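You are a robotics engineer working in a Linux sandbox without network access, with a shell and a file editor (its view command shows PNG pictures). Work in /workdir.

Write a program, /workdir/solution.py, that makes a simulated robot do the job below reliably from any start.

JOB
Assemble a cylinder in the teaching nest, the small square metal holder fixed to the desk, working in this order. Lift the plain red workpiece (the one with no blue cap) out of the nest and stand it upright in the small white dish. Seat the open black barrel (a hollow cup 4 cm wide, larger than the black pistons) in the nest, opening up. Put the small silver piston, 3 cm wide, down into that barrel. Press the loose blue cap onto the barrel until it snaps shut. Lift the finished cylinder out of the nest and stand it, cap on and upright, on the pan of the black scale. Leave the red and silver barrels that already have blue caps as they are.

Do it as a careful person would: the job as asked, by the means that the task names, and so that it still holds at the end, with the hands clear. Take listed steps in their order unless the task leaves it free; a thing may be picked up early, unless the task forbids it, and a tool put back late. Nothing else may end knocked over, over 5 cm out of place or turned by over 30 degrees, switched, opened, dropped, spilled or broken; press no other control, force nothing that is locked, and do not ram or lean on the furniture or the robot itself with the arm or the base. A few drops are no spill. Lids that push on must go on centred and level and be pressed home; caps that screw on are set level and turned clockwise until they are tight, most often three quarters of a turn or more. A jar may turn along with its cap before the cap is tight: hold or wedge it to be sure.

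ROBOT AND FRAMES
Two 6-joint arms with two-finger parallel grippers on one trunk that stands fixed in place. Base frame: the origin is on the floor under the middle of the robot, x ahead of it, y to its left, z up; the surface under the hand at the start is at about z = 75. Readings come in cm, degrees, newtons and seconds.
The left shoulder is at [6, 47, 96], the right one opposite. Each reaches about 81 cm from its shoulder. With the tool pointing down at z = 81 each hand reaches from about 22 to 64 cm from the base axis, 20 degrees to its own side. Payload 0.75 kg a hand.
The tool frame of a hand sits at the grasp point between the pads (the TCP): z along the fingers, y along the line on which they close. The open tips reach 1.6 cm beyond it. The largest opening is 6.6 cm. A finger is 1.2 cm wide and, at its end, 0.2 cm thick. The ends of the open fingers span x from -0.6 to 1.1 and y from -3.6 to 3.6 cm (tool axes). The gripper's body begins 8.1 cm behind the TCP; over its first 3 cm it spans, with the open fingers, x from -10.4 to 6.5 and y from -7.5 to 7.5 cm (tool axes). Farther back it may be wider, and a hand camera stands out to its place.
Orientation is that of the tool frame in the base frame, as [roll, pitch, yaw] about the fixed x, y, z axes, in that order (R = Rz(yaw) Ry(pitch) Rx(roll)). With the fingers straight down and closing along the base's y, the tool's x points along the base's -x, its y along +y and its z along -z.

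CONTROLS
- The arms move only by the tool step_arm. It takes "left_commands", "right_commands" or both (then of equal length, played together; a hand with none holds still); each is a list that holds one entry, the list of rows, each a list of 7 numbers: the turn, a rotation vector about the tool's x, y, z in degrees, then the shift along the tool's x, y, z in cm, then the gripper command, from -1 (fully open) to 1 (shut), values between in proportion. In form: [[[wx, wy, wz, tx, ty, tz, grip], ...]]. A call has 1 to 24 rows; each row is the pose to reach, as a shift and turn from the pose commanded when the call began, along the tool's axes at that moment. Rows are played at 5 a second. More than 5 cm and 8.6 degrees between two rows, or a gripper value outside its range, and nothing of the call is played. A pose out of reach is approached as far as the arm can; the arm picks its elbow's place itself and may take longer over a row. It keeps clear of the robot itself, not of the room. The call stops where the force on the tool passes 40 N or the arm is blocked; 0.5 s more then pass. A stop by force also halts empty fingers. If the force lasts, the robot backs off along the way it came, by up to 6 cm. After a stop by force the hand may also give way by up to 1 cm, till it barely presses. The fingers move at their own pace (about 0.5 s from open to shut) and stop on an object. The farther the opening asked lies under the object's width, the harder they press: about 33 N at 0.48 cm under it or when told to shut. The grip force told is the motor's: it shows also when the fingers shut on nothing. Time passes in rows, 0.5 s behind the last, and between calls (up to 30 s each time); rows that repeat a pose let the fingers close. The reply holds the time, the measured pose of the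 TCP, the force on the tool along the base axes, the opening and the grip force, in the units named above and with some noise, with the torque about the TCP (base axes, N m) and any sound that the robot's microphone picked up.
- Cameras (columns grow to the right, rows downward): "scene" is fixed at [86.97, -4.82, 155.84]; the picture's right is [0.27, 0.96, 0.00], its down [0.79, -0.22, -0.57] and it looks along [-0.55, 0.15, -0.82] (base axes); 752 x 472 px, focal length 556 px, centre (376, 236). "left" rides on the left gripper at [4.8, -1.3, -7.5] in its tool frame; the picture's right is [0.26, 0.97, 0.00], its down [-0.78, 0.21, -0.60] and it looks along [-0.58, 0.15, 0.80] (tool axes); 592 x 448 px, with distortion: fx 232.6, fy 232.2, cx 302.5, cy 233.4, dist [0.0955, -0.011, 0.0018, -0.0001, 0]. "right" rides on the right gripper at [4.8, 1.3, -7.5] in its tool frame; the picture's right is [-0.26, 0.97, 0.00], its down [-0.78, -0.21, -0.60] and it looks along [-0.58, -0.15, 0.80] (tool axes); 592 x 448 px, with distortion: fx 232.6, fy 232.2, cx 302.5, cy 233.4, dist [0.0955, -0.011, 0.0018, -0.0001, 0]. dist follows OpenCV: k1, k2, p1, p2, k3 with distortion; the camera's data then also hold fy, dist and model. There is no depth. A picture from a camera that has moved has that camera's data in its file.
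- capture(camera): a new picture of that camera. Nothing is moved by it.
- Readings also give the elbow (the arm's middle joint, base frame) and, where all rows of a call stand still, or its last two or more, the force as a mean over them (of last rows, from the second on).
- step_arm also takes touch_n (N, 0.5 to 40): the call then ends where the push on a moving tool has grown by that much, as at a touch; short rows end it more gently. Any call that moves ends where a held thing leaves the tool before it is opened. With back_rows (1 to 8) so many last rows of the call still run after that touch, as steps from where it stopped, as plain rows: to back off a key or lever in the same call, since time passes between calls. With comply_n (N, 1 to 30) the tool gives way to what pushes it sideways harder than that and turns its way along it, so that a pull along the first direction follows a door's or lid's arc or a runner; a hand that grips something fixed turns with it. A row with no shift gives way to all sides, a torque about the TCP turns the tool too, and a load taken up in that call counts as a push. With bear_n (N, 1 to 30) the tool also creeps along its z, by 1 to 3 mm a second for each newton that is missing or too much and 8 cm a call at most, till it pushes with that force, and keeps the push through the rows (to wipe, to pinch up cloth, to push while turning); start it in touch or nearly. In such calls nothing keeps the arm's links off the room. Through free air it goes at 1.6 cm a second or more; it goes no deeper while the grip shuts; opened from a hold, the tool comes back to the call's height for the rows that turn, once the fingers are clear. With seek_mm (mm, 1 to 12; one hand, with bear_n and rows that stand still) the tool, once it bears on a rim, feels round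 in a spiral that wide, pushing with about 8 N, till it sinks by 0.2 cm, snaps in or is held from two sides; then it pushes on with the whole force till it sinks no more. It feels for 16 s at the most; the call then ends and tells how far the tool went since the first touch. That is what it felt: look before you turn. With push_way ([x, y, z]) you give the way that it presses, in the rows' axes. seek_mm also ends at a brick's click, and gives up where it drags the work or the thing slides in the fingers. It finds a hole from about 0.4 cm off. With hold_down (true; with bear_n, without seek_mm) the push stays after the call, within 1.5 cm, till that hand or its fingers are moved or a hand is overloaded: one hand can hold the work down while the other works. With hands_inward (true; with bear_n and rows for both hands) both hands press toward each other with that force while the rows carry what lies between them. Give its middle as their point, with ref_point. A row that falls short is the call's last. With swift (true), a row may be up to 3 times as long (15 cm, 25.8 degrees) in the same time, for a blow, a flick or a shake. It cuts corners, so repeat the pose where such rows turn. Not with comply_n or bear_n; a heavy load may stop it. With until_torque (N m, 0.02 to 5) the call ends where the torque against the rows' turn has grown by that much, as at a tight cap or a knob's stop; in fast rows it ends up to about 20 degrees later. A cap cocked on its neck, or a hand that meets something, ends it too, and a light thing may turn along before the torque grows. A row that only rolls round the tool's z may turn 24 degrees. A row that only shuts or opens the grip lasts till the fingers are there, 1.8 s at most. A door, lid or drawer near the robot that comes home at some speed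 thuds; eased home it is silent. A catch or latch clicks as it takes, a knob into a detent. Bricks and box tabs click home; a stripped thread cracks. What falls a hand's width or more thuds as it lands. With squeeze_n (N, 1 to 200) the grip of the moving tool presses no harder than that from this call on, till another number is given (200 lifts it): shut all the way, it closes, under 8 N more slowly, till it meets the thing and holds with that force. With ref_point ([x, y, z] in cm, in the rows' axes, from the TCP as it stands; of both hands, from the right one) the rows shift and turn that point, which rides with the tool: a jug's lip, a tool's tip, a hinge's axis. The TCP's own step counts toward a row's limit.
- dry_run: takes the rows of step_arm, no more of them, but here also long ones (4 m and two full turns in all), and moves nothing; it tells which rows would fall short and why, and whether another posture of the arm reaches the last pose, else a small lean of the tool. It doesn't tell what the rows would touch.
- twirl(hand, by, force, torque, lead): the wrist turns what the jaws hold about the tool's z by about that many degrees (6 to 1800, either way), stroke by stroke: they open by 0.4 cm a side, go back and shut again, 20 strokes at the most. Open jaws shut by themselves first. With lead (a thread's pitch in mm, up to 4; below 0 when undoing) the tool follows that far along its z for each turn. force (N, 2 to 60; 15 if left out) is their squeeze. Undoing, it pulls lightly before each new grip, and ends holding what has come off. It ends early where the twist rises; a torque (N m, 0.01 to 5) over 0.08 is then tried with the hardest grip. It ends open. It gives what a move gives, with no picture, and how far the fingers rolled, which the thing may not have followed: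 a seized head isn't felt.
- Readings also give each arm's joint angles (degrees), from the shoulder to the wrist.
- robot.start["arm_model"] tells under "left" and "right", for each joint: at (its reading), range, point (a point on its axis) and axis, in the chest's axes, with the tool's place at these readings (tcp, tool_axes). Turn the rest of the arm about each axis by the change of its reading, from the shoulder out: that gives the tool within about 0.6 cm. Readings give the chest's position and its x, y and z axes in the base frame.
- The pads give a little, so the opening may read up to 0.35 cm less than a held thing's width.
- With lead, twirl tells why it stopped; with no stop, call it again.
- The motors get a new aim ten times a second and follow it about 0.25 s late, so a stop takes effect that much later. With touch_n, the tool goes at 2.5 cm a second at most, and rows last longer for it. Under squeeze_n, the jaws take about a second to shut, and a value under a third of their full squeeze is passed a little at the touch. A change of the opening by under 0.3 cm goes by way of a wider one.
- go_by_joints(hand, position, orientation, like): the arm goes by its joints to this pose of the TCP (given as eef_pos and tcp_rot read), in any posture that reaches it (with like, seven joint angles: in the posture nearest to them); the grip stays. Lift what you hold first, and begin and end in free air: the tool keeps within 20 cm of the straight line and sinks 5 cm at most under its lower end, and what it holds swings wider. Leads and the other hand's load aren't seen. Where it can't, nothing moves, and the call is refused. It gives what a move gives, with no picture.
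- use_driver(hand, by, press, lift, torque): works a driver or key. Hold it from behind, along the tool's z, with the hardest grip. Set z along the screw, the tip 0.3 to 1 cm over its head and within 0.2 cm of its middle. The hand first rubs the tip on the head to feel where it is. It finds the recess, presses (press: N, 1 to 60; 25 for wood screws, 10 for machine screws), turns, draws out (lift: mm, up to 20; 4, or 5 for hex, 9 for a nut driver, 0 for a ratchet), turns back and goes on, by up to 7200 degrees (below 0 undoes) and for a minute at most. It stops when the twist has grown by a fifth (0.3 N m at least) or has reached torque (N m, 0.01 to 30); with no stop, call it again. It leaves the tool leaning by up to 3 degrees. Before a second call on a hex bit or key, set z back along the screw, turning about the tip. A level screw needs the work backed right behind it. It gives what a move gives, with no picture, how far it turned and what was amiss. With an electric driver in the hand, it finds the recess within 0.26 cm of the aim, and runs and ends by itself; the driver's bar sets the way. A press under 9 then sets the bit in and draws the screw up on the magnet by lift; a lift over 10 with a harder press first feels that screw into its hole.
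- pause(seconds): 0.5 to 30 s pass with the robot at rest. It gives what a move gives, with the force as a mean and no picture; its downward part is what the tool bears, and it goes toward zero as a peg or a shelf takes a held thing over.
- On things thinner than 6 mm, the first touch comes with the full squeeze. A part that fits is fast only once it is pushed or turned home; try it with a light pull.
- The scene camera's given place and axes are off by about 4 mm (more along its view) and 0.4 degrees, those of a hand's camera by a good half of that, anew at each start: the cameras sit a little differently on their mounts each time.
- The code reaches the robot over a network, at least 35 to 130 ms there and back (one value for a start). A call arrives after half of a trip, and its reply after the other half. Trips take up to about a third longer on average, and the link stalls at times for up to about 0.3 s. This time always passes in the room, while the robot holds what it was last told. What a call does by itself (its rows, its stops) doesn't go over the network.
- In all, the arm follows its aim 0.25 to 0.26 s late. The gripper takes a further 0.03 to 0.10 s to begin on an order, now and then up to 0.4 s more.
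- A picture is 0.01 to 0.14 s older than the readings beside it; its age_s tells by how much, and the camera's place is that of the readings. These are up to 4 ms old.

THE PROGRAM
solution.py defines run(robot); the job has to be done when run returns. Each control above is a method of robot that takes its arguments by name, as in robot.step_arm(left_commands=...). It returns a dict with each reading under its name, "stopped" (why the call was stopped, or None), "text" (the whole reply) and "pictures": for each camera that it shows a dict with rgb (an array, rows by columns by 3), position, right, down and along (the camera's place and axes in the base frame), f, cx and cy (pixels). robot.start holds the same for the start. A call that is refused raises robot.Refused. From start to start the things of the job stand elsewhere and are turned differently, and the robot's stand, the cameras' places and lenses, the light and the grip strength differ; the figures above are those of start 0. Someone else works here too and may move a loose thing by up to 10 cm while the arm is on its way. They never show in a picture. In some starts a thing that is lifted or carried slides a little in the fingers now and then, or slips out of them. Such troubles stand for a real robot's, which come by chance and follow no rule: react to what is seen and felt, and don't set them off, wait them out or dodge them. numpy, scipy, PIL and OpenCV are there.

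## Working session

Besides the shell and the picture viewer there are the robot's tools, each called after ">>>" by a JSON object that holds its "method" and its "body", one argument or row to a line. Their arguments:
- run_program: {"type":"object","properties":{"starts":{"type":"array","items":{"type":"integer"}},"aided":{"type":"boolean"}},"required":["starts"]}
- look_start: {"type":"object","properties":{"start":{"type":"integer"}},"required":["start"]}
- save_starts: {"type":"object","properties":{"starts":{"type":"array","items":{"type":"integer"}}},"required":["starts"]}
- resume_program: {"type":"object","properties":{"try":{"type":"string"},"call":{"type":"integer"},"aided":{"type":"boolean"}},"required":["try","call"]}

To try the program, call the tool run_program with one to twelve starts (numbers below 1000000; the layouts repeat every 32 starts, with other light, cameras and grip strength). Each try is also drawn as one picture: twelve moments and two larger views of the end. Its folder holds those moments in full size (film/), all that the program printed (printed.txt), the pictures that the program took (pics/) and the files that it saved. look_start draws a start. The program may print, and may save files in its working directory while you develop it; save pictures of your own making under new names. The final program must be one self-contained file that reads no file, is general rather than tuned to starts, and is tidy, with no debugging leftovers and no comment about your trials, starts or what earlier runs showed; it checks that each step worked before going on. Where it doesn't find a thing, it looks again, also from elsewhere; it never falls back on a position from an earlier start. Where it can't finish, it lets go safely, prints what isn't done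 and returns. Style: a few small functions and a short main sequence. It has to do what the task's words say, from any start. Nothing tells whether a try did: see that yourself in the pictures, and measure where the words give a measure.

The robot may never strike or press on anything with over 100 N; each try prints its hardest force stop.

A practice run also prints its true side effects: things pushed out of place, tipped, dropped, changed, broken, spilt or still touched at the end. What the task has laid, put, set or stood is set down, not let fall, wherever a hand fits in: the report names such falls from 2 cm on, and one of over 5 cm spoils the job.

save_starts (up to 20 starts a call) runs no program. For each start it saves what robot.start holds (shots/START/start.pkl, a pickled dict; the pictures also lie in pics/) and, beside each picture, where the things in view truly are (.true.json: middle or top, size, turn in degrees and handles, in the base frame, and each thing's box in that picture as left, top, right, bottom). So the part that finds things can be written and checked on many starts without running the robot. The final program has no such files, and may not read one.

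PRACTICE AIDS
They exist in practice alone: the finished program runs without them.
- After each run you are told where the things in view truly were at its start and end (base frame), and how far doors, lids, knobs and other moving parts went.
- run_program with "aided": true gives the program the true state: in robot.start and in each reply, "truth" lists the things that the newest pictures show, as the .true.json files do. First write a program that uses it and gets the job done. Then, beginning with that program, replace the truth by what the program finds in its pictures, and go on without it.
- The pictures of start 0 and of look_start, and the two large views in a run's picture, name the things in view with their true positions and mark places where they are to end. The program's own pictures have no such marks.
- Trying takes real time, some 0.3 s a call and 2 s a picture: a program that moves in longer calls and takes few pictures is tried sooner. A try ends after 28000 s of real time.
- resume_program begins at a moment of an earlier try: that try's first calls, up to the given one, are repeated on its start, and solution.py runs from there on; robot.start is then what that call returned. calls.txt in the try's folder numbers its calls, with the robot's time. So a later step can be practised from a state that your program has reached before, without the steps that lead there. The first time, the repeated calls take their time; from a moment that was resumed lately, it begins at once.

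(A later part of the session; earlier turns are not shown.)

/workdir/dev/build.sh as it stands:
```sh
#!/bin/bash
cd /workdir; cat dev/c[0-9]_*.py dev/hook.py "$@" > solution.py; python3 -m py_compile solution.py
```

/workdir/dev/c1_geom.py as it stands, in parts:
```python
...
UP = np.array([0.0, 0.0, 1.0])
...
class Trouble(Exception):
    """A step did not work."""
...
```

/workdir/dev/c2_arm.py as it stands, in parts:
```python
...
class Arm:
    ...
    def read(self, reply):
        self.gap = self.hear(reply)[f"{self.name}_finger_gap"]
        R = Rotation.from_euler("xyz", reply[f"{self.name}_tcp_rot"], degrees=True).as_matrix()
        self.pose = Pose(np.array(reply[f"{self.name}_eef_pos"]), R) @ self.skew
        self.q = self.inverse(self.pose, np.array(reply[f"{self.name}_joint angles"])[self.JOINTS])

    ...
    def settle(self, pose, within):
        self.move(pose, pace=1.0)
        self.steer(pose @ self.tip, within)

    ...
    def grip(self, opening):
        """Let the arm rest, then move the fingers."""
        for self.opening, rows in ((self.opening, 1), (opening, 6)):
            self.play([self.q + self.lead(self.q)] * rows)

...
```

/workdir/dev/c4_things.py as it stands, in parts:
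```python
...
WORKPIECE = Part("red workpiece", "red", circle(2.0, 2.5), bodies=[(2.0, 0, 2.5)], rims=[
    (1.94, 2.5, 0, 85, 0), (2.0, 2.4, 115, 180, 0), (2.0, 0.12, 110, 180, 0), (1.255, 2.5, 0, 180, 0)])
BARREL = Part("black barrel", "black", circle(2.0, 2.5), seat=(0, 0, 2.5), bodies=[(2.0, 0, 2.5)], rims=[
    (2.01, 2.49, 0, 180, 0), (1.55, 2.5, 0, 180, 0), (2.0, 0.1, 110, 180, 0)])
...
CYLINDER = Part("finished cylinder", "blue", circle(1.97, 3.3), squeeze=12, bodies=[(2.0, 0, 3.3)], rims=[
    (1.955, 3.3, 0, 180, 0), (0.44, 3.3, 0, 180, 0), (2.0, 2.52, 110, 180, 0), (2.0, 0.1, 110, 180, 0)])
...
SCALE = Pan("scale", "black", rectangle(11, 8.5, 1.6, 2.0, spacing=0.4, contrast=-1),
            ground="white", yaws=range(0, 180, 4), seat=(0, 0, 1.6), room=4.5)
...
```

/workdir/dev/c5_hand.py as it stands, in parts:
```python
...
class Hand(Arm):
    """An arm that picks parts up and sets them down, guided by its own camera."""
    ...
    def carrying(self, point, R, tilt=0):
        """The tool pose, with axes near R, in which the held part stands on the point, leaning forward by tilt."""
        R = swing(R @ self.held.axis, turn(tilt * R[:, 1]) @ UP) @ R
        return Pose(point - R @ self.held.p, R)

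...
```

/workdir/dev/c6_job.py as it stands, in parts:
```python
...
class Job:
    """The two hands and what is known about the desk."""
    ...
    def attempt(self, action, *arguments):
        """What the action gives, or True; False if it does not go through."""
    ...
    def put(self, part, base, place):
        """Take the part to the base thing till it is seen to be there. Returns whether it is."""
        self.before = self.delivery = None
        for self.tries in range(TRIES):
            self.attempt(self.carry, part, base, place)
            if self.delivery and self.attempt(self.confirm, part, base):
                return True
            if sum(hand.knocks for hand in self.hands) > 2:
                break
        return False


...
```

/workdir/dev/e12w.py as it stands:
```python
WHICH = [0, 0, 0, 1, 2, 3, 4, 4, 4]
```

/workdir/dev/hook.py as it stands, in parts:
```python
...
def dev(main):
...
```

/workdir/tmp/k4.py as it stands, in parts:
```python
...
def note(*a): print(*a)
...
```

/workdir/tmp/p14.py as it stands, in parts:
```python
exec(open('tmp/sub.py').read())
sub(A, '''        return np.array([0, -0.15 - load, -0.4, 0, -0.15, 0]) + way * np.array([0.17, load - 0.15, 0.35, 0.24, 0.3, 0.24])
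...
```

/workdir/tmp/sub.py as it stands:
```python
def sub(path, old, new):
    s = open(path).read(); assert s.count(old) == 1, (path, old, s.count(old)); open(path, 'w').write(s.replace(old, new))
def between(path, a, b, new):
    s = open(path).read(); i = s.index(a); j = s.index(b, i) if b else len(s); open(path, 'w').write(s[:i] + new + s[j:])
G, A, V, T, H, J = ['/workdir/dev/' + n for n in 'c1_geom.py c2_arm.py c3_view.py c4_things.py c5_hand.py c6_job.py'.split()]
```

```bash
cd /workdir && cat tmp/q2.py; grep -n "" runs/045_start263/notes.txt | sed -n 40,110p | cut -c1-190; grep -n "Setback\|cap" runs/045_start260/notes.txt | head -20 | cut -c1-200
```

```text
import pickle,sys,numpy as np
np.set_printoptions(suppress=True,precision=1,linewidth=220)
L=pickle.load(open(f'runs/{sys.argv[1]}/log.pkl','rb')); arm=sys.argv[2]
for i in range(int(sys.argv[3]),min(len(L),int(sys.argv[4]))):
    l=L[i]; r=l['r']
    if f'{arm}_ft_force' not in r: print(i,l['call']); continue
    rows=l['kw'].get(arm+'_commands',[[]])[0]
    F=np.array(r[arm+'_ft_force'])
    print(i,l['call'],len(rows),np.array(r[arm+'_eef_pos']),np.delete(r[arm+'_joint angles'],2),'F',F,round(np.linalg.norm(F),1),(r['stopped'] or '')[:18])
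40:[47] right follow black barrel [ 56.8  -18.28  75.09] [-0.15 -0.01] 0.91 skew [ 1.68 -0.16 -0.8 ]
41:[48]   steer [-0.07 -0.1  -0.04] lead [-0.17 -0.29 -0.08  0.33 -0.08 -0.64]
42:[49] right follow black barrel [ 56.83 -18.34  75.1 ] [-0.12  0.16] 0.83 skew [ 1.63 -0.02 -0.77]
43:[50]   steer [-0.02  0.07  0.1 ] lead [-0.03 -0.43 -0.   -0.14 -0.48  0.14]
44:[51] right follow black barrel [ 56.81 -18.33  75.13] [-0.09 -0.08] 0.77 skew [ 1.45 -0.   -0.7 ]
45:[51]   steer [-0.04  0.08  0.11] lead [-0.01 -0.4  -0.01 -0.12 -0.49  0.13]
46:[51] grasp [ 0.04 -0.08 -0.11]
47:[55] right held [1.01 0.   2.83] [-0.37 -0.01 -0.93] 0.73 3.86
48:[57] right held [ 1.02 -0.    2.82] [-0.38  0.   -0.93] 0.72 3.86
49:[57] right measure nest [48.73 -1.84 75.04] [-1.87 -0.59] 0.62
50:[58]   steer [-0.   -0.05  0.25] lead [-0.37 -3.07 -0.1   0.84 -0.11 -0.83]
51:[59] right held [1.02 0.   2.82] [-0.38 -0.   -0.93] 0.69 3.86
52:[59] right follow nest [48.65 -1.9  75.16] [-0.69 -0.2 ] 0.7 skew [ 1.47  0.12 -0.71]
53:[60]   steer [-0.12 -0.13  0.09] lead [-0.17 -0.68  0.48  0.24 -0.49 -0.38]
54:[61] right held [ 1.02 -0.    2.81] [-0.38 -0.   -0.93] 0.73 3.86
55:[61] right follow nest [48.67 -1.91 75.17] [-0.84 -0.24] 0.72 skew [ 1.47  0.12 -0.71]
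56:[62]   steer [0.05 0.   0.25] lead [ 0.13 -0.53 -0.76 -0.23  0.23  0.04]
57:[63]   steer [0.03 0.09 0.11] lead [ 0.02 -2.83 -0.2  -0.18 -0.18  0.07]
58:[63]   sink 3.39 lead [ 0.02 -2.83 -0.2  -0.18 -0.18  0.07]
59:[64]   sink 2.85 lead [-0.01 -0.47 -0.34 -0.07 -0.18 -0.06]
60:[65]   sink 2.26 lead [ 0.   -0.43 -0.47  0.09 -0.07  0.04]
61:[66]   sink 2.08 lead [-0.01 -0.07 -0.4   0.13  0.16 -0.09]
62:[67]   sink 2.04 lead [-0.    0.33 -0.24 -0.01  0.04  0.  ]
63:[72] right measure black barrel [48.31 -1.69 78.96] [0.41 0.02] 0.79
64:[75] sight silver piston []
65:[75] sight silver piston [(0.63, 0.63, [60.2, -2.8, 75.2]), (0.15, 0.15, [48.7, 21.5, 75.2]), (0.18, 0.18, [48.6, 18.0, 75.2]), (0.18, 0.18, [48.6, 20.0, 75.2])]
66:[75] plan silver piston right [(10.0, 46, [35.0, 61.0, 56.0, 40.0, 25.0, -51.0]), (1.3, 22, [46.0, 47.0, 61.0, 3.0, 50.0, -1.0])]
67:[78] right measure silver piston [60.74 -4.4  76.03] [-2.86 -0.76] 0.88
68:[79]   steer [0.06 0.08 0.14] lead [-0.08 -0.3  -0.94 -0.12 -0.29  0.3 ]
69:[80] right follow silver piston [60.41 -4.53 75.92] [ 0.01 -0.07] 0.92 skew [0.44 2.11 0.56]
70:[81]   steer [-0.03  0.07  0.08] lead [-0.18 -0.26 -0.97  0.57  0.   -0.59]
71:[82] right follow silver piston [60.47 -4.53 75.9 ] [-0.07  0.05] 0.95 skew [0.48 2.15 0.53]
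72:[83]   steer [-0.08  0.05  0.15] lead [-0.13 -0.5  -0.63  0.51 -0.22 -0.52]
73:[84] right follow silver piston [60.51 -4.51 75.89] [-0.24 -0.03] 0.94 skew [0.42 2.15 0.59]
74:[84]   steer [-0.05  0.08  0.14] lead [-0.13 -0.48 -0.65  0.54 -0.14 -0.6 ]
75:[85]   steer [-0.04 -0.02 -0.06] lead [ 0.01 -2.93 -0.42  0.11  0.25 -0.11]
76:[85] grasp [0.04 0.02 0.06]
77:[89] right held [ 1.5  -0.01  2.11] [-0.72  0.   -0.7 ] 0.86 0.62
78:[91] right held [ 1.52 -0.01  2.07] [-0.72  0.   -0.69] 0.88 0.62
79:[91] right measure black barrel [47.88 -1.88 78.97] [3.1  0.55] 0.85
80:[92]   steer [-0.07 -0.    0.02] lead [-0.21 -3.03  0.24  0.55 -0.61 -0.35]
81:[93] right held [ 1.52 -0.01  2.07] [-0.72  0.   -0.69] 0.9 0.62
82:[93] right follow black barrel [48.12 -1.82 78.97] [2.78 1.13] 0.72 skew [1.   1.31 0.42]
83:[94]   steer [0.14 0.11 0.05] lead [-0.19  0.06 -1.52  0.22  0.51 -0.23]
84:[95] right held [ 1.52 -0.    2.07] [-0.72  0.   -0.69] 0.91 0.62
85:[95] right follow black barrel [48.31 -1.75 78.94] [1.22 0.46] 0.62 skew [1.46 0.22 0.22]
86:[96]   steer [-0.06 -0.15  0.15] lead [-0.18 -0.66  0.3   0.13 -0.3  -0.34]
87:[97]   steer [0.   0.12 0.24] lead [ 0.06 -2.84 -0.49 -0.15  0.1   0.16]
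88:[98]   steer [ 0.13 -0.05  0.12] lead [-0.01 -2.98 -0.33 -0.16 -0.56  0.09]
89:[98]   steer [ 0.13 -0.05 -0.53] lead [-0.01 -2.98 -0.33 -0.16 -0.56  0.09]
90:[99]   steer [-0.08 -0.07  0.09] lead [-0.   -0.7  -0.22 -0.19 -0.39 -0.02]
91:[100]   steer [-0.04 -0.02  0.04] lead [ 0.05 -2.76 -0.32 -0.13  0.15  0.12]
92:[100]   steer [ 0.44  0.49 -0.06] lead [ 0.05 -2.76 -0.32 -0.13  0.15  0.12]
93:[101]   steer [-0.01 -0.05  0.03] lead [ 0.01 -0.55 -0.38  0.06 -0.27  0.08]
94:[101]   sink 1.32 lead [ 0.01 -0.55 -0.38  0.06 -0.27  0.08]
95:[102]   sink 0.87 lead [-0.02 -0.44 -0.28  0.14 -0.07 -0.1 ]
96:[103]   sink 0.05 lead [-0.05 -0.92  0.18  0.19 -0.59 -0.18]
97:[103] insert [ 0.08  0.1  -1.05]
98:[108] right measure black barrel [48.73 -1.35 79.  ] [ 0.55 -0.26] 0.73
99:[109] piston light 4.26
100:[112] sight loose blue cap []
101:[112] sight loose blue cap [(-0.15, 0.54, [50.0, -18.1, 75.2]), (0.0, 0.72, [50.0, -9.8, 75.2]), (0.01, 0.67, [65.5, -18.6, 75.2])]
102:[112] plan loose blue cap right [(1.7, 34, [25.0, 56.0, 62.0, 6.0, 29.0, -6.0]), (1.0, 23, [46.0, 47.0, 63.0, 3.0, 48.0, -3.0])]
103:[115] right measure loose blue cap [ 65.41 -19.95  75.25] [-0.66  0.77] 0.87
104:[116]   steer [-0.08  0.1   0.15] lead [ 0.02 -0.63 -0.31 -0.73 -0.22  0.68]
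105:[117] right follow loose blue cap [ 65.28 -19.87  75.2 ] [ 0.05 -0.04] 0.87 skew [ 1.4  -0.18  0.47]
106:[118]   steer [-0.18 -0.02  0.02] lead [ 0.18 -0.59  0.42  0.48 -0.42 -0.56]
107:[119] right follow loose blue cap [ 65.32 -19.9   75.16] [-0.17 -0.04] 0.89 skew [ 1.45 -0.2   0.44]
108:[120]   steer [ 0.03  0.   -0.  ] lead [-0.04 -0.27 -0.08  0.27 -0.52 -0.41]
109:[121] right follow loose blue cap [ 65.29 -19.96  75.18] [0.05 0.03] 0.88 skew [ 1.41 -0.03  0.46]
110:[121]   steer [ 0.01 -0.04  0.03] lead [-0.03 -0.26 -0.14  0.26 -0.41 -0.39]
107:[111] sight loose blue cap []
108:[111] sight loose blue cap [(0.02, 0.84, [65.4, -14.0, 75.2]), (-0.06, 0.68, [49.5, -14.2, 75.2]), (0.03, 0.79, [49.5, -6.1, 75.2])]
109:[111] plan loose blue cap right [(3.2, 46, [52.0, 47.0, 88.0, -77.0, 27.0, 105.0]), (1.6, 35, [50.0, 49.0, 64.0, 1.0, 32.0, -1.0])]
110:[114] right measure loose blue cap [49.81 -5.44 77.29] [-1.31 -1.68] 0.8
111:[116] right measure loose blue cap [49.83 -5.45 77.38] [-1.04 -1.76] 0.83
112:[116] TROUBLE the loose blue cap is not at [49.5 -6.1 75.2]
113:[120] sight loose blue cap []
114:[120] sight loose blue cap [(0.02, 0.84, [65.4, -14.0, 75.2]), (-0.06, 0.69, [49.5, -14.2, 75.2])]
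115:[120] plan loose blue cap right [(3.8, 46, [37.0, 61.0, 58.0, -52.0, 33.0, 75.0]), (1.6, 35, [50.0, 49.0, 64.0, 1.0, 32.0, -1.0])]
116:[122] right measure loose blue cap [ 65.03 -13.41  75.15] [-1.46 -1.5 ] 0.79
118:[124] right follow loose blue cap [ 64.8  -13.49  75.09] [0.42 0.09] 0.8 skew [ 1.56  1.35 -1.45]
120:[126] right follow loose blue cap [ 64.85 -13.48  75.1 ] [ 0.04 -0.07] 0.8 skew [ 1.48  0.93 -1.39]
122:[128] right follow loose blue cap [ 64.76 -13.5   75.11] [ 0.04 -0.03] 0.87 skew [ 1.53  0.89 -1.44]
```

```bash
cd /workdir && grep -n "" runs/045_start263/notes.txt | sed -n 111,200p | cut -c1-150 | grep -v "steer"; python3 tmp/q2.py 045_start263 right 134 158 | cut -c1-150
```

```text
111:[121] grasp [-0.01  0.04 -0.03]
112:[125] right held [ 0.79 -0.01  1.87] [-0.56  0.   -0.83] 0.94 3.83
113:[127] right held [ 0.78 -0.01  1.88] [-0.56  0.   -0.83] 0.93 3.83
114:[127] right measure black barrel [48.64 -1.3  78.9 ] [1.33 0.25] 0.68
117:[130] right held [ 0.79 -0.01  1.87] [-0.56  0.   -0.83] 0.92 3.83
118:[130] right follow black barrel [48.78 -1.34 78.99] [0.62 0.23] 0.66 skew [ 1.71 -0.53  0.33]
120:[132] right held [ 0.79 -0.01  1.87] [-0.56  0.   -0.83] 0.91 3.83
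121:[132] right follow black barrel [48.81 -1.32 78.96] [0.61 0.1 ] 0.6 skew [ 1.82 -0.77  0.28]
124:[134]   sink 2.02 lead [ 0.   -3.01 -0.46 -0.02  0.22 -0.03]
125:[135]   sink 1.5 lead [ 0.03 -0.49 -0.26 -0.26 -0.25  0.19]
126:[136]   sink 1.2 lead [-0.05 -0.38 -0.07  0.17 -0.33 -0.16]
127:[137]   sink 1.15 lead [-0.02 -0.03 -0.1   0.1  -0.24  0.01]
128:[138]   sink 1.13 lead [ 0.03  0.25  0.05 -0.01 -0.23  0.03]
129:[139] slide [-0.07 -0.07  0.09] []
130:[140] slide [0.09 0.1  0.1 ] []
131:[141] slide [0.23 0.2  0.16] []
134:[147] press 8 [-0.02 -0.05 -0.07] []
135:[148] press 16 [-0.05 -0.13 -0.15] []
139:[152] right held [0.47 0.01 2.11] [-0.25 -0.01 -0.97] 0.88 3.81
140:[152] right follow black barrel [48.76 -1.21 78.85] [ 0.46 -0.26] 0.73 skew [ 1.96 -0.96  0.22]
142:[154] right held [0.43 0.   2.16] [-0.23 -0.01 -0.97] 0.91 3.81
143:[154] right follow black barrel [48.8  -1.26 78.86] [ 0.34 -0.12] 0.66 skew [ 2.16 -1.01  0.15]
147:[157]   sink 1.76 lead [ 0.01 -3.02 -0.56  0.25  0.09  0.02]
148:[158]   sink 1.28 lead [-0.03 -0.72  0.23  0.01 -0.3  -0.04]
149:[159]   sink 1.03 lead [ 0.02 -0.32 -0.19 -0.01  0.21  0.04]
150:[160]   sink 1.03 lead [-0.03  0.16 -0.26  0.12 -0.11 -0.08]
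151:[161]   sink 1.01 lead [-0.06  0.73 -0.49  0.01  0.03 -0.06]
152:[162] slide [-0.12 -0.06 -0.03] []
153:[163] slide [-0.1   0.01 -0.03] []
154:[164] TROUBLE the right arm was stopped: stopped in row 5 (right hand): the force on the tool passed its limit at 40 N (the readings are from afte
156:[168]   sink 3.47 lead [ 0.16 -0.14 -1.32  0.    0.41 -0.03]
157:[169]   sink 2.74 lead [ 0.07 -0.38 -0.31 -0.66  0.18  0.59]
158:[170]   sink 2.34 lead [ 0.02 -0.23 -0.32  0.03 -0.26 -0.01]
159:[171]   sink 2.33 lead [-0.02  0.28 -0.46  0.06  0.14 -0.14]
160:[177] right measure finished cylinder [48.84 -1.32 78.96] [0. 0.] 0
161:[179] right measure finished cylinder [48.84 -1.32 78.96] [0. 0.] 0
162:[179] TROUBLE the finished cylinder is not at [48.8 -1.3 79. ]
163:[182] sight loose blue cap []
164:[182] sight loose blue cap [(-0.15, 0.54, [50.0, -18.1, 75.2]), (0.01, 0.71, [50.0, -9.8, 75.2]), (0.01, 0.68, [65.4, -19.0, 75.2])]
165:[182] plan loose blue cap right [(1.6, 34, [24.0, 55.0, 63.0, 6.0, 29.0, -6.0]), (1.0, 23, [46.0, 48.0, 62.0, 3.0, 49.0, -3.0])]
166:[185] right measure loose blue cap [ 65.37 -20.18  75.26] [-1.03  0.28] 0.83
168:[187] right follow loose blue cap [ 65.25 -20.16  75.17] [-0.23  0.09] 0.89 skew [ 1.71 -0.26  0.52]
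171:[190] right follow loose blue cap [ 65.24 -20.19  75.17] [-0.07 -0.05] 0.89 skew [ 1.55 -0.09  0.62]
173:[192] right follow loose blue cap [ 65.21 -20.24  75.2 ] [0.12 0.11] 0.89 skew [ 1.56 -0.01  0.62]
177:[194] grasp [-0.06 -0.06 -0.1 ]
178:[198] right held [ 0.92 -0.01  1.99] [-0.55 -0.   -0.84] 0.96 3.86
179:[200] right held [ 0.93 -0.01  1.98] [-0.55 -0.   -0.83] 0.93 3.86
180:[200] right measure black barrel [48.67 -1.27 78.87] [1.13 0.39] 0.71
182:[202] right held [ 0.93 -0.01  1.98] [-0.55 -0.   -0.83] 0.9 3.86
183:[202] right follow black barrel [48.8  -1.28 78.9 ] [0.83 0.09] 0.68 skew [ 1.73 -0.58  0.56]
185:[204] right held [ 0.93 -0.01  1.98] [-0.55 -0.   -0.84] 0.9 3.86
186:[204] right follow black barrel [48.86 -1.29 78.88] [0.54 0.16] 0.62 skew [ 1.93 -0.83  0.47]
190:[207]   sink 1.92 lead [ 0.05 -0.5  -0.34 -0.22  0.07  0.2 ]
191:[208]   sink 1.53 lead [-0.02 -0.37 -0.31  0.01 -0.01 -0.01]
192:[209]   sink 1.26 lead [-0.01 -0.09 -0.42  0.11  0.26 -0.06]
193:[210]   sink 1.21 lead [ 0.01  0.26 -0.15 -0.01 -0.11  0.02]
194:[211] slide [-0.02 -0.01  0.17] []
195:[212] slide [0.13 0.12 0.12] ['snap']
196:[213] slide [0.13 0.14 0.13] ['snap']
200:[224] right measure finished cylinder [48.71 -1.28 79.09] [-0.11 -0.85] 0.81
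134 step_arm 5 [48.6 -1.7 84.5] [46.  47.1 60.4  3.2 50.5 -3.3] F [10.3 11.6 -6.5] 16.8 
135 step_arm 6 [48.5 -1.7 84. ] [46.  47.6 60.4  3.4 50.5 -3.4] F [-6.2 -7.4  3.1] 10.1 
136 step_arm 6 [48.5 -1.7 83.7] [46.  48.1 60.1  3.3 50.6 -3.4] F [-13.3 -14.9   2.9] 20.2 
137 step_arm 6 [48.5 -1.7 83.6] [46.  48.3 59.7  3.3 50.7 -3.4] F [-8.3 -9.3  6.7] 14.2 
138 step_arm 6 [48.6 -1.6 83.6] [46.  48.6 59.2  3.3 50.9 -3.4] F [-10.6 -12.2   8.3] 18.2 
139 step_arm 5 [48.8 -1.4 83.6] [45.9 49.  58.6  3.5 50.8 -3.5] F [-17.3 -17.8   7.8] 26.0 
140 step_arm 5 [48.9 -1.2 83.6] [45.9 49.3 58.1  3.7 50.5 -3.6] F [-19.8 -19.7   4.8] 28.3 
141 step_arm 5 [49.1 -1.1 83.7] [45.9 49.5 57.7  3.6 50.6 -3.7] F [-22.4 -22.9   5.5] 32.5 
142 step_arm 1 [49.1 -1.1 83.7] [45.9 49.5 57.5  3.6 50.8 -3.8] F [-15.4 -13.1  -0.8] 20.2 
143 step_arm 6 [49.2 -0.9 84.1] [45.9 49.5 56.8  3.6 51.1 -3.8] F [-10.2  -9.5  -1.2] 14.0 
144 step_arm 7 [48.9 -1.4 83.7] [45.9 49.9 56.5  3.4 53.1 -3.7] F [-8.7 -9.5  1.9] 13.0 
145 step_arm 1 [48.9 -1.4 83.7] [45.9 49.9 56.3  3.3 53.3 -3.7] F [-12.1 -11.4  -2.6] 16.8 
146 step_arm 6 [48.9 -1.4 83.8] [45.9 49.9 56.2  3.3 53.5 -3.7] F [-11.  -11.3   0.1] 15.8 
147 step_arm 5 [48.8 -1.4 83.7] [46.  50.2 55.6  3.  54.2 -3.7] F [-14.3 -14.8   9.7] 22.8 
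148 step_arm 5 [48.8 -1.4 83.6] [46.1 50.3 55.6  2.6 54.5 -3.6] F [-7.3 -7.  17.4] 20.1 
149 step_arm 11 [48.8 -1.4 86.9] [46.  51.7 45.7  2.8 66.3 -2.1] F [ 4.2  4.7 -7.1] 9.5 
150 step_arm 6 [49.1 -1.1 87.7] [46.  51.1 45.6  2.8 65.5 -2.1] F [24.6 25.5 -1.4] 35.5 
151 step_arm 6 [48.9 -1.3 87.2] [46.  51.6 45.4  2.7 66.4 -2.1] F [-11.  -12.9   0.8] 17.0 
152 capture
153 step_arm 7 [48.8 -1.2 85.8] [46.4 52.4 46.4  1.9 64.9 -1.7] F [4.1 4.2 5.7] 8.2 
154 capture
155 step_arm 7 [48.3 -1.6 84.2] [46.3 54.1 45.8  2.3 66.5 -1.4] F [-12.1 -11.9   2. ] 17.1 
156 step_arm 5 [48.4 -1.7 84.2] [46.3 54.1 45.8  2.  66.5 -1.4] F [-1.8 -1.8 -6.5] 7.0 
157 step_arm 5 [48.5 -1.7 84.3] [46.3 54.  45.7  2.  66.4 -1.4] F [ 1.4  2.2 -7.8] 8.2 
```

```bash
cd /workdir && for d in runs/*_start*; do if [ -f $d/printed.txt ] && grep -q "left the tool" $d/printed.txt $d/notes.txt 2>/dev/null; then inj=$(grep -c "WHICH\|def dropping\|forced\|inject" $d/solution.py); echo "$d inj=$inj n=$(grep -c 'left the tool' $d/printed.txt) $(grep -B30 'left the tool' $d/notes.txt 2>/dev/null | grep '] plan\|left the' | sed 's/.*plan \([a-z ]*\)\(left\|right\).*/\1/; s/.*row \([0-9]*\).*/row\1;/' | tr '\n' ' ' | cut -c1-120) | $(tail -1 $d/printed.txt | cut -c1-30)"; fi; done | grep "inj=0"; cat dev/e12.py dev/e12w.py
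```

```text
runs/022_start2 inj=0 n=3 red workpiece  row8; black barrel  row8; loose blue cap  row20;  | Not done: press the cap onto t
runs/023_start1 inj=0 n=1 finished cylinder  row16;  | The cylinder is assembled and 
runs/023_start2 inj=0 n=2 red workpiece  row13; red workpiece  row8;  | The cylinder is assembled and 
runs/023_start8 inj=0 n=1 finished cylinder  row8;  | Not done: stand the cylinder o
runs/025_start0 inj=0 n=1 loose blue cap  row16;  | Not done: press the cap onto t
runs/026_start3 inj=0 n=2 loose blue cap  row8; black barrel  black barrel  row13;  | Setback: the right arm was sto
runs/027_start1 inj=0 n=1 black barrel  row8;  | Not done: put the piston into 
runs/027_start10 inj=0 n=1 black barrel  black barrel  row8;  | Not done: press the cap onto t
runs/027_start3 inj=0 n=1 red workpiece  red workpiece  row8;  | Not done: press the cap onto t
runs/028_start36 inj=0 n=1 finished cylinder  row11;  | Not done: stand the cylinder o
runs/028_start45 inj=0 n=3 black barrel  row8; black barrel  row8; finished cylinder  row11;  | The cylinder is assembled and 
runs/028_start46 inj=0 n=2 finished cylinder  row9; finished cylinder  finished cylinder  row9;  | The cylinder is assembled and 
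runs/029_start46 inj=0 n=1  | stopped in row 10 (left hand):
runs/033_start111 inj=0 n=1 red workpiece  row13;  | The cylinder is assembled and 
runs/033_start98 inj=0 n=1 red workpiece  row8;  | The cylinder is assembled and 
runs/034_start132 inj=0 n=1 finished cylinder  row8;  | The cylinder is assembled and 
runs/036_start21 inj=0 n=1  | The cylinder is assembled and 
runs/036_start25 inj=0 n=1  | The cylinder is assembled and 
runs/040_start21 inj=0 n=1 red workpiece  red workpiece  row9;  | The cylinder is assembled and 
runs/044_start233 inj=0 n=1  | The cylinder is assembled and 
runs/044_start244 inj=0 n=2  | Not done: seat the barrel in t
runs/044_start253 inj=0 n=1  | The cylinder is assembled and 
runs/045_start267 inj=0 n=1 finished cylinder  row8;  | The cylinder is assembled and 
# one forced drop in mid-carry; the run ends after that step
TRIES = 10
NAMES = ["red workpiece", "black cylinder barrel", "silver piston", "blue barrel cap"]
_bring, _views = Hand.bring, Job.views
TODO = []; RNG = []
class Dropper:
    def __init__(s, robot, width): s.robot, s.width, s.done = robot, width, False
    def __getattr__(s, name): return getattr(s.robot, name)
    def step_arm(s, **kw):
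        if not s.done:
            rows = next(v for k, v in kw.items() if k.endswith("commands"))[0]
            k = int(RNG[0].integers(1, max(2, len(rows) - 7))); s.done = True
            for row in rows[k:k + 4]: row[6] = 1 - 2 * (s.width + 1.0) / OPEN
            note("DROP", k, len(rows))
        return s.robot.step_arm(**kw)
def bring(self, base, expected, R):
    real = self.robot
    if self.part in TODO:
        TODO.remove(self.part); self.robot = Dropper(real, self.part.width)
    try: return _bring(self, base, expected, R)
    finally: self.robot = real
Hand.bring = bring
def views(self):
    for v in _views(self):
        if self.before: note("VIEW", [(t["name"][:14], t["centre"], t.get("tilt")) for t in self.robot.truth or [] if t["name"] in NAMES and "centre" in t and t["centre"][2] != 77.8])
        yield v
Job.views = views
def main(robot):
    RNG.append(np.random.default_rng(int(robot.start["pictures"]["scene"]["rgb"].sum())))
    k = int(RNG[0].choice(WHICH))
    TODO.append(STEPS[k][1]); del STEPS[k + 1:]
    print("dropping", TODO[0].name)
    _run(robot)
_run = run
run = dev(main)
WHICH = [0, 0, 0, 1, 2, 3, 4, 4, 4]
```

```bash
cd /workdir && python3 - <<'E'
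import glob,pickle,os,re
for d in sorted(glob.glob('runs/0[2-4]*_start*')):
    try: pr=open(d+'/printed.txt').read(); nt=open(d+'/notes.txt').read()
    except: continue
    if 'finished cylinder' not in nt: continue
    tail=nt[nt.index('plan finished cylinder'):] if 'plan finished cylinder' in nt else ''
    m=re.search(r'\[(\d+)\] (DROP \d+ \d+|TROUBLE.*row (\d+).*left the tool)',tail)
    if not m: continue
    L=pickle.load(open(d+'/log.pkl','rb')); i=int(m.group(1))
    heard=[str(l['r'].get('heard')) for l in L[max(0,i-1):i+3] if l['r'].get('heard')]
    def pen(ls):
        for l in ls:
            for t in l['r'].get('truth') or []:
                if t['name']=='marker pen': return [round(v,1) for v in t['centre'][:2]],t.get('turn',t.get('yaw'))
    print(d[5:],m.group(2)[:9] if 'DROP' in m.group(2) else 'slip row '+m.group(3),[h[:50] for h in heard],pen(L),pen(L[::-1]),pr.strip().split('\n')[-1][:22])
E
```

```text
023_start1 slip row 16 [] ([54.0, 0.0], -2.0) ([54.0, 0.0], -2.0) The cylinder is assemb
023_start8 slip row 8 ['pop'] ([54.0, 0.0], -2.0) ([54.0, 0.0], -2.0) Not done: stand the cy
028_start36 slip row 11 [] ([54.0, 10.0], -2.0) ([54.2, 13.7], -1.0) Not done: stand the cy
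028_start45 slip row 11 [] ([54.0, 5.0], -2.0) ([54.3, 8.3], 0.0) The cylinder is assemb
028_start46 slip row 9 [] ([59.0, 0.0], -2.0) ([59.0, 0.0], -2.0) The cylinder is assemb
030_start66 DROP 10 2 [] ([54.0, 0.0], -2.0) ([53.9, -1.4], -2.0) The cylinder is assemb
030_start68 DROP 2 16 [] ([54.0, 10.0], -2.0) ([54.0, 10.0], -2.0) The cylinder is assemb
030_start72 DROP 10 2 [] ([54.0, 0.0], -2.0) ([54.0, 0.0], -2.0) The cylinder is assemb
030_start74 DROP 1 20 [] ([54.0, 0.0], -2.0) ([54.0, 0.0], -2.0) The cylinder is assemb
031_start102 DROP 6 15 [] ([59.0, 0.0], -2.0) ([59.0, -1.8], 1.0) The cylinder is assemb
031_start79 DROP 7 16 [] ([49.0, 5.0], -2.0) ([48.9, 2.9], -7.0) The cylinder is assemb
031_start96 DROP 4 18 ['pop'] ([54.0, 10.0], -2.0) ([54.1, 13.8], 0.0) Not done: stand the cy
034_start132 slip row 8 [] ([54.0, 10.0], -2.0) ([54.0, 10.0], -2.0) The cylinder is assemb
035_start142 DROP 11 2 [] ([59.0, 0.0], -2.0) ([59.0, -1.2], -1.0) The cylinder is assemb
035_start143 DROP 3 16 [] ([49.0, 5.0], -2.0) ([49.2, 8.6], -1.0) The cylinder is assemb
035_start146 DROP 7 16 [] ([54.0, 5.0], -2.0) ([54.0, 5.0], -2.0) The cylinder is assemb
035_start147 DROP 6 16 [] ([49.0, 10.0], -2.0) ([49.2, 12.0], -13.0) The cylinder is assemb
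035_start160 DROP 3 16 [] ([54.0, 10.0], -2.0) ([53.9, 11.2], -16.0) The cylinder is assemb
035_start164 DROP 8 16 [] ([54.0, 10.0], -2.0) ([53.9, 8.5], -2.0) The cylinder is assemb
045_start267 slip row 8 [] None None The cylinder is assemb
```

```bash
cd /workdir && python3 - <<'E'
exec(open('tmp/sub.py').read())
sub(J,'''            self.attempt(self.carry, part, base, place)
''','''            self.attempt(self.carry, part, base, place)
            if place is Hand.set_down and any(hand.part and not hand.holding for hand in self.hands):
                self.delivery = None        # what has fallen is to be set down anew, even if it landed in its place
''')
E
cat > dev/e13.py <<'E'
# forced drop right over the goal, for each set-down step
_bring, _views = Hand.bring, Job.views
TODO = [WORKPIECE, BARREL, CYLINDER]
def bring(self, base, expected, R):
    pose = _bring(self, base, expected, R)
    if self.part in TODO:
        TODO.remove(self.part)
        self.settle(self.carrying(pose @ base.seat + (5.5 if base is SCALE else 3.5) * UP, R), 0.5)
        note("DROP", self.part.name)
        self.grip(self.part.width + 1.0); self.grip(0)
        raise Trouble("forced drop")
    return pose
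Hand.bring = bring
run = dev(run)
E
cat dev/z_end.py; sh dev/build.sh dev/e13.py
```

```text
run = dev(run)
```

>>> {"method": "run_program", "body": {
  "starts": [288,289,294,300],
  "aided": true
}}

```text
start 288: the program ran to its end; ended at 553 s after 299 calls; force stops 0; side effects: black barrel was dropped, not set down; black cylinder barrel was let fall 5 cm into its place; picture: runs/046_start288/film.png
truly, at the start (base frame, cm): red workpiece middle [48.5, 3.5, 80.0], turned -90.0 degrees; white weighing dish top [38.7, 11.0, 75.2], turned -53.0 degrees; black cylinder barrel middle [59.0, -11.1, 76.2], turned -79.0 degrees; teaching nest on the desk top [48.5, 3.5, 78.8], turned -90.0 degrees; silver piston middle [59.7, 1.5, 76.4], turned -90.0 degrees; black cylinder barrel top [59.0, -11.1, 75.3], turned -79.0 degrees; parts scale pan top [58.8, 23.0, 76.8], turned -90.0 degrees; blue barrel cap middle [50.0, -14.0, 77.8], turned -90.0 degrees; blue barrel cap middle [50.0, -6.0, 77.8], turned -90.0 degrees; red cylinder barrel middle [50.0, -14.0, 76.2], turned -90.0 degrees; silver cylinder barrel middle [50.0, -6.0, 76.2], turned -90.0 degrees; white weighing dish middle [38.7, 11.0, 75.6], turned -53.0 degrees; parts scale tare button middle [48.4, 17.5, 76.9], slid to -0.0 (shut 0.0, open 0.2); grey workpiece pallet middle [54.5, -30.0, 75.6], turned -90.0 degrees; marker pen middle [54.0, 10.0, 75.9], turned -2.0 degrees; yellow piston tray middle [62.0, -1.0, 75.8], turned -90.0 degrees
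truly, at the end (base frame, cm): red workpiece middle [38.4, 11.3, 76.6], turned -132.0 degrees; white weighing dish top [38.3, 11.6, 75.2], turned -51.0 degrees; black cylinder barrel middle [58.0, 22.6, 78.0], turned -94.0 degrees; teaching nest on the desk top [48.5, 3.5, 78.8], turned -90.0 degrees; silver piston middle [58.0, 22.6, 78.2], turned -63.0 degrees; black cylinder barrel top [58.0, 22.6, 77.1], turned -94.0 degrees; parts scale pan top [58.8, 23.0, 76.8], turned -90.0 degrees; parts scale tare button middle [48.4, 17.5, 76.9], slid to -0.0 (shut 0.0, open 0.2); grey workpiece pallet middle [54.5, -30.0, 75.6], turned -90.0 degrees; blue barrel cap middle [58.0, 22.6, 79.6], turned -94.0 degrees; cross screwdriver middle [48.5, -54.0, 76.5], turned -87.0 degrees; blue barrel cap middle [50.0, -14.0, 77.8], turned -90.0 degrees; white weighing dish middle [38.3, 11.6, 75.6], turned -51.0 degrees; parts scale middle [57.0, 23.0, 75.9], turned -90.0 degrees; red cylinder barrel middle [50.0, -14.0, 76.2], turned -90.0 degrees; blue barrel cap middle [50.0, -6.0, 77.8], turned -90.0 degrees
truly, parts that move: parts scale tare button slides from 0 (shut) to 2 (open) mm: -0 at the start, -0 to -0 on the way, -0 at the end; feed key slides from 0 (shut) to 2 (open) mm: -0 at the start, -0 to -0 on the way, -0 at the end; swing key slides from 0 (shut) to 2 (open) mm: -0 at the start, -0 to -0 on the way, -0 at the end
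Setback: the left arm was stopped: stopped in row 8 (left hand): the held thing left the tool; the commanded pose is now the measured one
Setback: forced drop
Setback: forced drop
Setback: forced drop
The cylinder is assembled and stands on the scale.

start 289: the program ran to its end; ended at 710 s after 334 calls; force stops 0; side effects: none; picture: runs/046_start289/film.png
truly, at the start (base frame, cm): red workpiece middle [48.5, -6.5, 80.0], turned -90.0 degrees; white weighing dish top [38.4, 1.1, 75.2], turned 78.0 degrees; black cylinder barrel middle [56.9, -24.9, 76.2], turned 62.0 degrees; teaching nest on the desk top [48.5, -6.5, 78.8], turned -90.0 degrees; silver piston middle [59.7, -8.5, 76.4], turned -90.0 degrees; black cylinder barrel top [56.9, -24.9, 75.3], turned 62.0 degrees; parts scale pan top [58.8, 13.0, 76.8], turned -90.0 degrees; blue barrel cap middle [50.0, -24.0, 77.8], turned -90.0 degrees; white weighing dish middle [38.4, 1.1, 75.6], turned 78.0 degrees; red cylinder barrel middle [50.0, -24.0, 76.2], turned -90.0 degrees; parts scale tare button middle [48.4, 7.5, 76.9], slid to -0.0 (shut 0.0, open 0.2); blue barrel cap middle [50.0, -16.0, 77.8], turned -90.0 degrees; silver cylinder barrel middle [50.0, -16.0, 76.2], turned -90.0 degrees; grey workpiece pallet middle [54.5, -40.0, 75.6], turned -90.0 degrees; marker pen middle [54.0, 0.0, 75.9], turned -2.0 degrees; parts scale middle [57.0, 13.0, 75.9], turned -90.0 degrees
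truly, at the end (base frame, cm): red workpiece middle [38.6, 0.8, 76.6], turned -64.0 degrees; black cylinder barrel middle [57.6, 12.9, 78.0], turned 123.0 degrees; teaching nest on the desk top [48.5, -6.5, 78.8], turned -90.0 degrees; black cylinder barrel top [57.6, 12.9, 77.1], turned 123.0 degrees; parts scale pan top [58.8, 13.0, 76.8], turned -90.0 degrees; blue barrel cap middle [50.0, -24.0, 77.8], turned -90.0 degrees; red cylinder barrel middle [50.0, -24.0, 76.2], turned -90.0 degrees; blue barrel cap middle [50.0, -16.0, 77.8], turned -90.0 degrees; grey workpiece pallet middle [54.5, -40.0, 75.6], turned -90.0 degrees; silver cylinder barrel middle [50.0, -16.0, 76.2], turned -90.0 degrees; blue barrel cap middle [57.6, 12.9, 79.6], turned -41.0 degrees; parts scale tare button middle [48.4, 7.5, 76.9], slid to -0.0 (shut 0.0, open 0.2); parts scale middle [57.0, 13.0, 75.9], turned -90.0 degrees; cross screwdriver middle [48.5, -64.0, 76.5], turned -87.0 degrees; feed key middle [68.9, -38.0, 78.4], slid to -0.0 (shut 0.0, open 0.2); white weighing dish middle [38.6, 0.8, 75.6], turned 78.0 degrees
truly, parts that move: parts scale tare button slides from 0 (shut) to 2 (open) mm: -0 at the start, -0 to -0 on the way, -0 at the end; feed key slides from 0 (shut) to 2 (open) mm: -0 at the start, -0 to -0 on the way, -0 at the end; swing key slides from 0 (shut) to 2 (open) mm: -0 at the start, -0 to -0 on the way, -0 at the end
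Setback: forced drop
Setback: the right arm was stopped: stopped in row 9 (right hand): the held thing left the tool; the commanded pose is now the measured one
Setback: forced drop
Setback: forced drop
The cylinder is assembled and stands on the scale.

start 294: the program ran to its end; ended at 648 s after 312 calls; force stops 0; side effects: black cylinder barrel was let fall 4 cm into its place; picture: runs/046_start294/film.png
truly, at the start (base frame, cm): red workpiece middle [53.1, -6.2, 80.0], turned 115.0 degrees; white weighing dish top [45.3, -6.7, 75.2], turned -111.0 degrees; black cylinder barrel middle [63.8, -23.0, 76.2], turned -134.0 degrees; teaching nest on the desk top [53.5, -6.5, 78.8], turned -90.0 degrees; silver piston middle [64.7, -8.5, 76.4], turned -90.0 degrees; black cylinder barrel top [63.8, -23.0, 75.3], turned -134.0 degrees; parts scale pan top [63.8, 13.0, 76.8], turned -90.0 degrees; white weighing dish middle [45.3, -6.7, 75.6], turned -111.0 degrees; blue barrel cap middle [55.0, -16.0, 77.8], turned -90.0 degrees; blue barrel cap middle [55.0, -24.0, 77.8], turned -90.0 degrees; silver cylinder barrel middle [55.0, -16.0, 76.2], turned -90.0 degrees; red cylinder barrel middle [55.0, -24.0, 76.2], turned -90.0 degrees; parts scale tare button middle [53.4, 7.5, 76.9], slid to -0.0 (shut 0.0, open 0.2); marker pen middle [59.0, 0.0, 75.9], turned -2.0 degrees
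truly, at the end (base frame, cm): red workpiece middle [45.7, -6.5, 76.6], turned 119.0 degrees; white weighing dish top [45.4, -6.6, 75.2], turned -111.0 degrees; black cylinder barrel middle [62.4, 11.7, 78.0], turned -89.0 degrees; teaching nest on the desk top [53.5, -6.5, 78.8], turned -90.0 degrees; black cylinder barrel top [62.4, 11.7, 77.1], turned -89.0 degrees; parts scale pan top [63.8, 13.0, 76.8], turned -90.0 degrees; blue barrel cap middle [55.0, -24.0, 77.8], turned -90.0 degrees; red cylinder barrel middle [55.0, -24.0, 76.2], turned -90.0 degrees; blue barrel cap middle [55.0, -16.0, 77.8], turned -90.0 degrees; grey workpiece pallet middle [59.5, -40.0, 75.6], turned -90.0 degrees; silver cylinder barrel middle [55.0, -16.0, 76.2], turned -90.0 degrees; white weighing dish middle [45.4, -6.6, 75.6], turned -111.0 degrees; parts scale tare button middle [53.4, 7.5, 76.9], slid to -0.0 (shut 0.0, open 0.2); blue barrel cap middle [62.4, 11.7, 79.6], turned -40.0 degrees; parts scale middle [62.0, 13.0, 75.9], turned -90.0 degrees; cross screwdriver middle [53.5, -64.0, 76.5], turned -87.0 degrees
truly, parts that move: parts scale tare button slides from 0 (shut) to 2 (open) mm: -0 at the start, -0 to -0 on the way, -0 at the end; feed key slides from 0 (shut) to 2 (open) mm: -0 at the start, -0 to -0 on the way, -0 at the end
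Setback: forced drop
Setback: forced drop
Setback: forced drop
The cylinder is assembled and stands on the scale.

start 300: the program ran to its end; ended at 676 s after 335 calls; force stops 0; side effects: black cylinder barrel was let fall 5 cm into its place; picture: runs/046_start300/film.png
truly, at the start (base frame, cm): red workpiece middle [43.5, -1.5, 80.0], turned -90.0 degrees; white weighing dish top [23.1, 1.2, 75.2], turned -161.0 degrees; black cylinder barrel middle [51.0, -18.6, 76.2], turned 73.0 degrees; teaching nest on the desk top [43.5, -1.5, 78.8], turned -90.0 degrees; silver piston middle [54.7, -3.5, 76.4], turned -90.0 degrees; black cylinder barrel top [51.0, -18.6, 75.3], turned 73.0 degrees; parts scale pan top [53.8, 18.0, 76.8], turned -90.0 degrees; parts scale tare button middle [43.4, 12.5, 76.9], slid to -0.0 (shut 0.0, open 0.2); white weighing dish middle [23.1, 1.2, 75.6], turned -161.0 degrees; marker pen middle [49.0, 5.0, 75.9], turned -2.0 degrees; parts scale middle [52.0, 18.0, 75.9], turned -90.0 degrees; blue barrel cap middle [45.0, -11.0, 77.8], turned -90.0 degrees; silver cylinder barrel middle [45.0, -11.0, 76.2], turned -90.0 degrees; blue barrel cap middle [45.0, -19.0, 77.8], turned -90.0 degrees; red cylinder barrel middle [45.0, -19.0, 76.2], turned -90.0 degrees; yellow piston tray middle [57.0, -6.0, 75.8], turned -90.0 degrees
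truly, at the end (base frame, cm): red workpiece middle [23.5, 1.1, 76.6], turned 12.0 degrees; white weighing dish top [23.3, 0.8, 75.2], turned -161.0 degrees; black cylinder barrel middle [50.4, 17.9, 78.0], turned 114.0 degrees; teaching nest on the desk top [43.5, -1.5, 78.8], turned -90.0 degrees; silver piston middle [50.4, 17.9, 78.2], turned -120.0 degrees; black cylinder barrel top [50.4, 17.9, 77.1], turned 114.0 degrees; parts scale pan top [53.8, 18.0, 76.8], turned -90.0 degrees; blue barrel cap middle [45.0, -19.0, 77.8], turned -90.0 degrees; grey workpiece pallet middle [49.5, -35.0, 75.6], turned -90.0 degrees; red cylinder barrel middle [45.0, -19.0, 76.2], turned -90.0 degrees; blue barrel cap middle [50.4, 17.9, 79.6], turned -70.0 degrees; parts scale tare button middle [43.4, 12.5, 76.9], slid to -0.0 (shut 0.0, open 0.2); parts scale middle [52.0, 18.0, 75.9], turned -90.0 degrees; blue barrel cap middle [45.0, -11.0, 77.8], turned -90.0 degrees; silver cylinder barrel middle [45.0, -11.0, 76.2], turned -90.0 degrees; cross screwdriver middle [43.5, -59.0, 76.5], turned -87.0 degrees
truly, parts that move: parts scale tare button slides from 0 (shut) to 2 (open) mm: -0 at the start, -0 to -0 on the way, -0 at the end; feed key slides from 0 (shut) to 2 (open) mm: -0 at the start, -0 to -0 on the way, -0 at the end; swing key slides from 0 (shut) to 2 (open) mm: -0 at the start, -0 to -0 on the way, -0 at the end
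Setback: forced drop
Setback: the right arm was stopped: stopped in row 9 (right hand): the held thing left the tool; the commanded pose is now the measured one
Setback: the black barrel is not at [ 54.7 -21.9  76. ]
Setback: forced drop
Setback: the fingers have not closed on the silver piston
Setback: forced drop
The cylinder is assembled and stands on the scale.
```

```bash
cd /workdir && for s in 288 289 294 300; do echo == $s; grep "DROP\|TROUBLE\|plan \|grasp\|examine\|stray" runs/046_start$s/notes.txt | cut -c1-90 | sed 's/ \[(.*//' | tr '\n' ';' | cut -c1-1500; echo; done
```

```text
== 288
[7] plan red workpiece left;[17] grasp [ 0.04  0.07 -0.03];[20] TROUBLE the left arm was stopped: stopped in row 8 (left hand): the held thing left t;[25] plan red workpiece left;[34] grasp [ 0.01 -0.   -0.07];[45] DROP red workpiece;[49] TROUBLE forced drop;[54] plan red workpiece left;[56] stray red workpiece [38.  13.  76.3] [37.65 12.68 76.64] 1.76 0.7;[56] plan red workpiece left;[67] grasp [ 0.04 -0.13  0.01];[91] plan black barrel right;[103] grasp [0.05 0.01 0.05];[114] DROP black barrel;[118] TROUBLE forced drop;[123] plan black barrel left;[126] stray black barrel [48.6   4.68 81.  ] [46.76  3.33 80.07] 1.04 0.81;[126] plan black barrel left;[138] grasp [-0.   -0.   -0.05];[163] plan silver piston left;[174] grasp [ 0.09  0.06 -0.04];[201] plan loose blue cap right;[212] grasp [-0.02 -0.01  0.08];[243] plan finished cylinder left;[251] grasp [ 0.09 -0.1   0.04];[258] DROP finished cylinder;[262] TROUBLE forced drop;[266] plan finished cylinder left;[269] stray finished cylinder [55.75 22.   76.3 ] [57.47 22.78 78.63] 2.37 0.62;[269] plan finished cylinder left;[278] grasp [-0.04 -0.   -0.1 ];

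== 289
[10] plan red workpiece right;[20] grasp [ 0.02 -0.01 -0.07];[31] DROP red workpiece;[35] TROUBLE forced drop;[42] plan red workpiece left;[46] stray red workpiece [39.   2.5 76.3] [39.01  1.93 76.36] 3.87 0.79;[46] plan red workpiece left;[57] grasp [-0.1   0.06  0.02];[83] plan black barrel right;[94] grasp [-0.   -0.02 -0.02];[99] TROUBLE the right arm was stopped: stopped in row 9 (right hand): the held thing left;[106] plan black barrel right;[110] stray black barrel [ 56.  -19.5  76.3] [ 55.63 -20.57  76.04] 0.53 0.86;[110] plan black barrel right;[122] grasp [-0.02  0.07 -0.08];[133] DROP black barrel;[137] TROUBLE forced drop;[144] plan black barrel right;[148] stray black barrel [48.46 -6.67 81.  ] [48.56 -6.82 79.76] 0.35 0.74;[148] plan black barrel right;[156] grasp [ 0.1   0.04 -0.07];[182] plan silver piston right;[192] grasp [-0.04 -0.1  -0.03];[218] plan loose blue cap right;[228] grasp [ 0.01 -0.06 -0.1 ];[263] plan finished cylinder left;[274] grasp [ 0.03  0.02 -0.03];[281] DROP finished cylinder;[285] TROUBLE forced drop;[292] plan finished cylinder left;[296] stray finished cylinder [58.5 20.5 76.3] [61.82 19.7  77.61] 91.96 0.41;[296] plan finished cylinder left;[298] stray finished cylinder [50.25  4.   76.3 ] [47.74  6.49 75.34] 154.3 0.41;[298] plan finished cylinder left;[306] grasp [ 0.04 -0.08  0.06];

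== 294
[9] plan red workpiece right;[21] grasp [ 0.09 -0.03  0.03];[32] DROP red workpiece;[36] TROUBLE forced drop;[43] plan red workpiece right;[47] stray red workpiece [44.25 -6.75 76.3 ] [44.71 -7.1  76.43] 0.43 0.71;[47] plan red workpiece right;[56] grasp [-0.04  0.08 -0.04];[81] plan black barrel right;[91] grasp [-0.01  0.06 -0.07];[102] DROP black barrel;[106] TROUBLE forced drop;[113] plan black barrel right;[117] stray black barrel [53.12 -7.55 81.  ] [53.16 -6.71 79.67] 0.38 0.68;[117] plan black barrel right;[129] grasp [-0.12  0.06 -0.03];[155] plan silver piston right;[166] grasp [-0.   -0.03 -0.04];[197] plan loose blue cap right;[209] grasp [ 0.05  0.02 -0.01];[241] plan finished cylinder left;[255] grasp [-0.06  0.03  0.  ];[262] DROP finished cylinder;[266] TROUBLE forced drop;[273] plan finished cylinder left;[277] stray finished cylinder [62.5 15.5 76.3] [64.18 11.64 77.41] 10.04 0.47;[277] plan finished cylinder left;[288] grasp [ 0.01  0.09 -0.02];

== 300
[7] plan red workpiece right;[15] grasp [ 0.    0.1  -0.07];[27] DROP red workpiece;[31] TROUBLE forced drop;[36] plan red workpiece left;[40] stray red workpiece [19.75 -0.25 76.3 ] [20.73 -0.07 75.49] 26.59 0.43;[40] plan red workpiece right;[55] grasp [-0.01 -0.05 -0.  ];[60] TROUBLE the right arm was stopped: stopped in row 9 (right hand): the held thing left;[65] plan red workpiece right;[74] grasp [ 0.05  0.11 -0.01];[100] plan black barrel right;[105] TROUBLE the black barrel is not at [ 54.7 -21.9  76. ];[110] plan black barrel right;[112] stray black barrel [ 53.  -22.5  76.3] [ 54.88 -22.    76.14] 1.06 0.9;[112] plan black barrel right;[121] grasp [-0.02  0.08 -0.04];[132] DROP black barrel;[136] TROUBLE forced drop;[141] plan black barrel right;[143] stray black barrel [42.35 -2.15 81.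  ] [43.46 -1.81 79.7 ] 1.18 0.66;[143] plan black barrel right;[151] grasp [ 0.02  0.02 -0.08];[176] plan silver piston right;[185] grasp [ 0.06 -0.04  0.05];[190] TROUBLE the fingers have not closed on the silver piston;[195] plan silver piston right;[207] grasp [-0.07 -0.05 -0.05];[232] plan loose blue cap right;[242] grasp [-0.01 -0.08 -0.06];[274] plan finished cylinder left;[286] grasp [-0.01  0.11 -0.09];[293] DROP finished cylinder;[297] TROUBLE forced drop;[301] plan finished cylinder left;[303] stray finished cylinder [44.75 18.75 76.3 ] [42.75 21.23 79.25] 89.68 0.38;[303] plan finished cylinder left;[312] grasp [-0.12 -0.07 -0.02];
```

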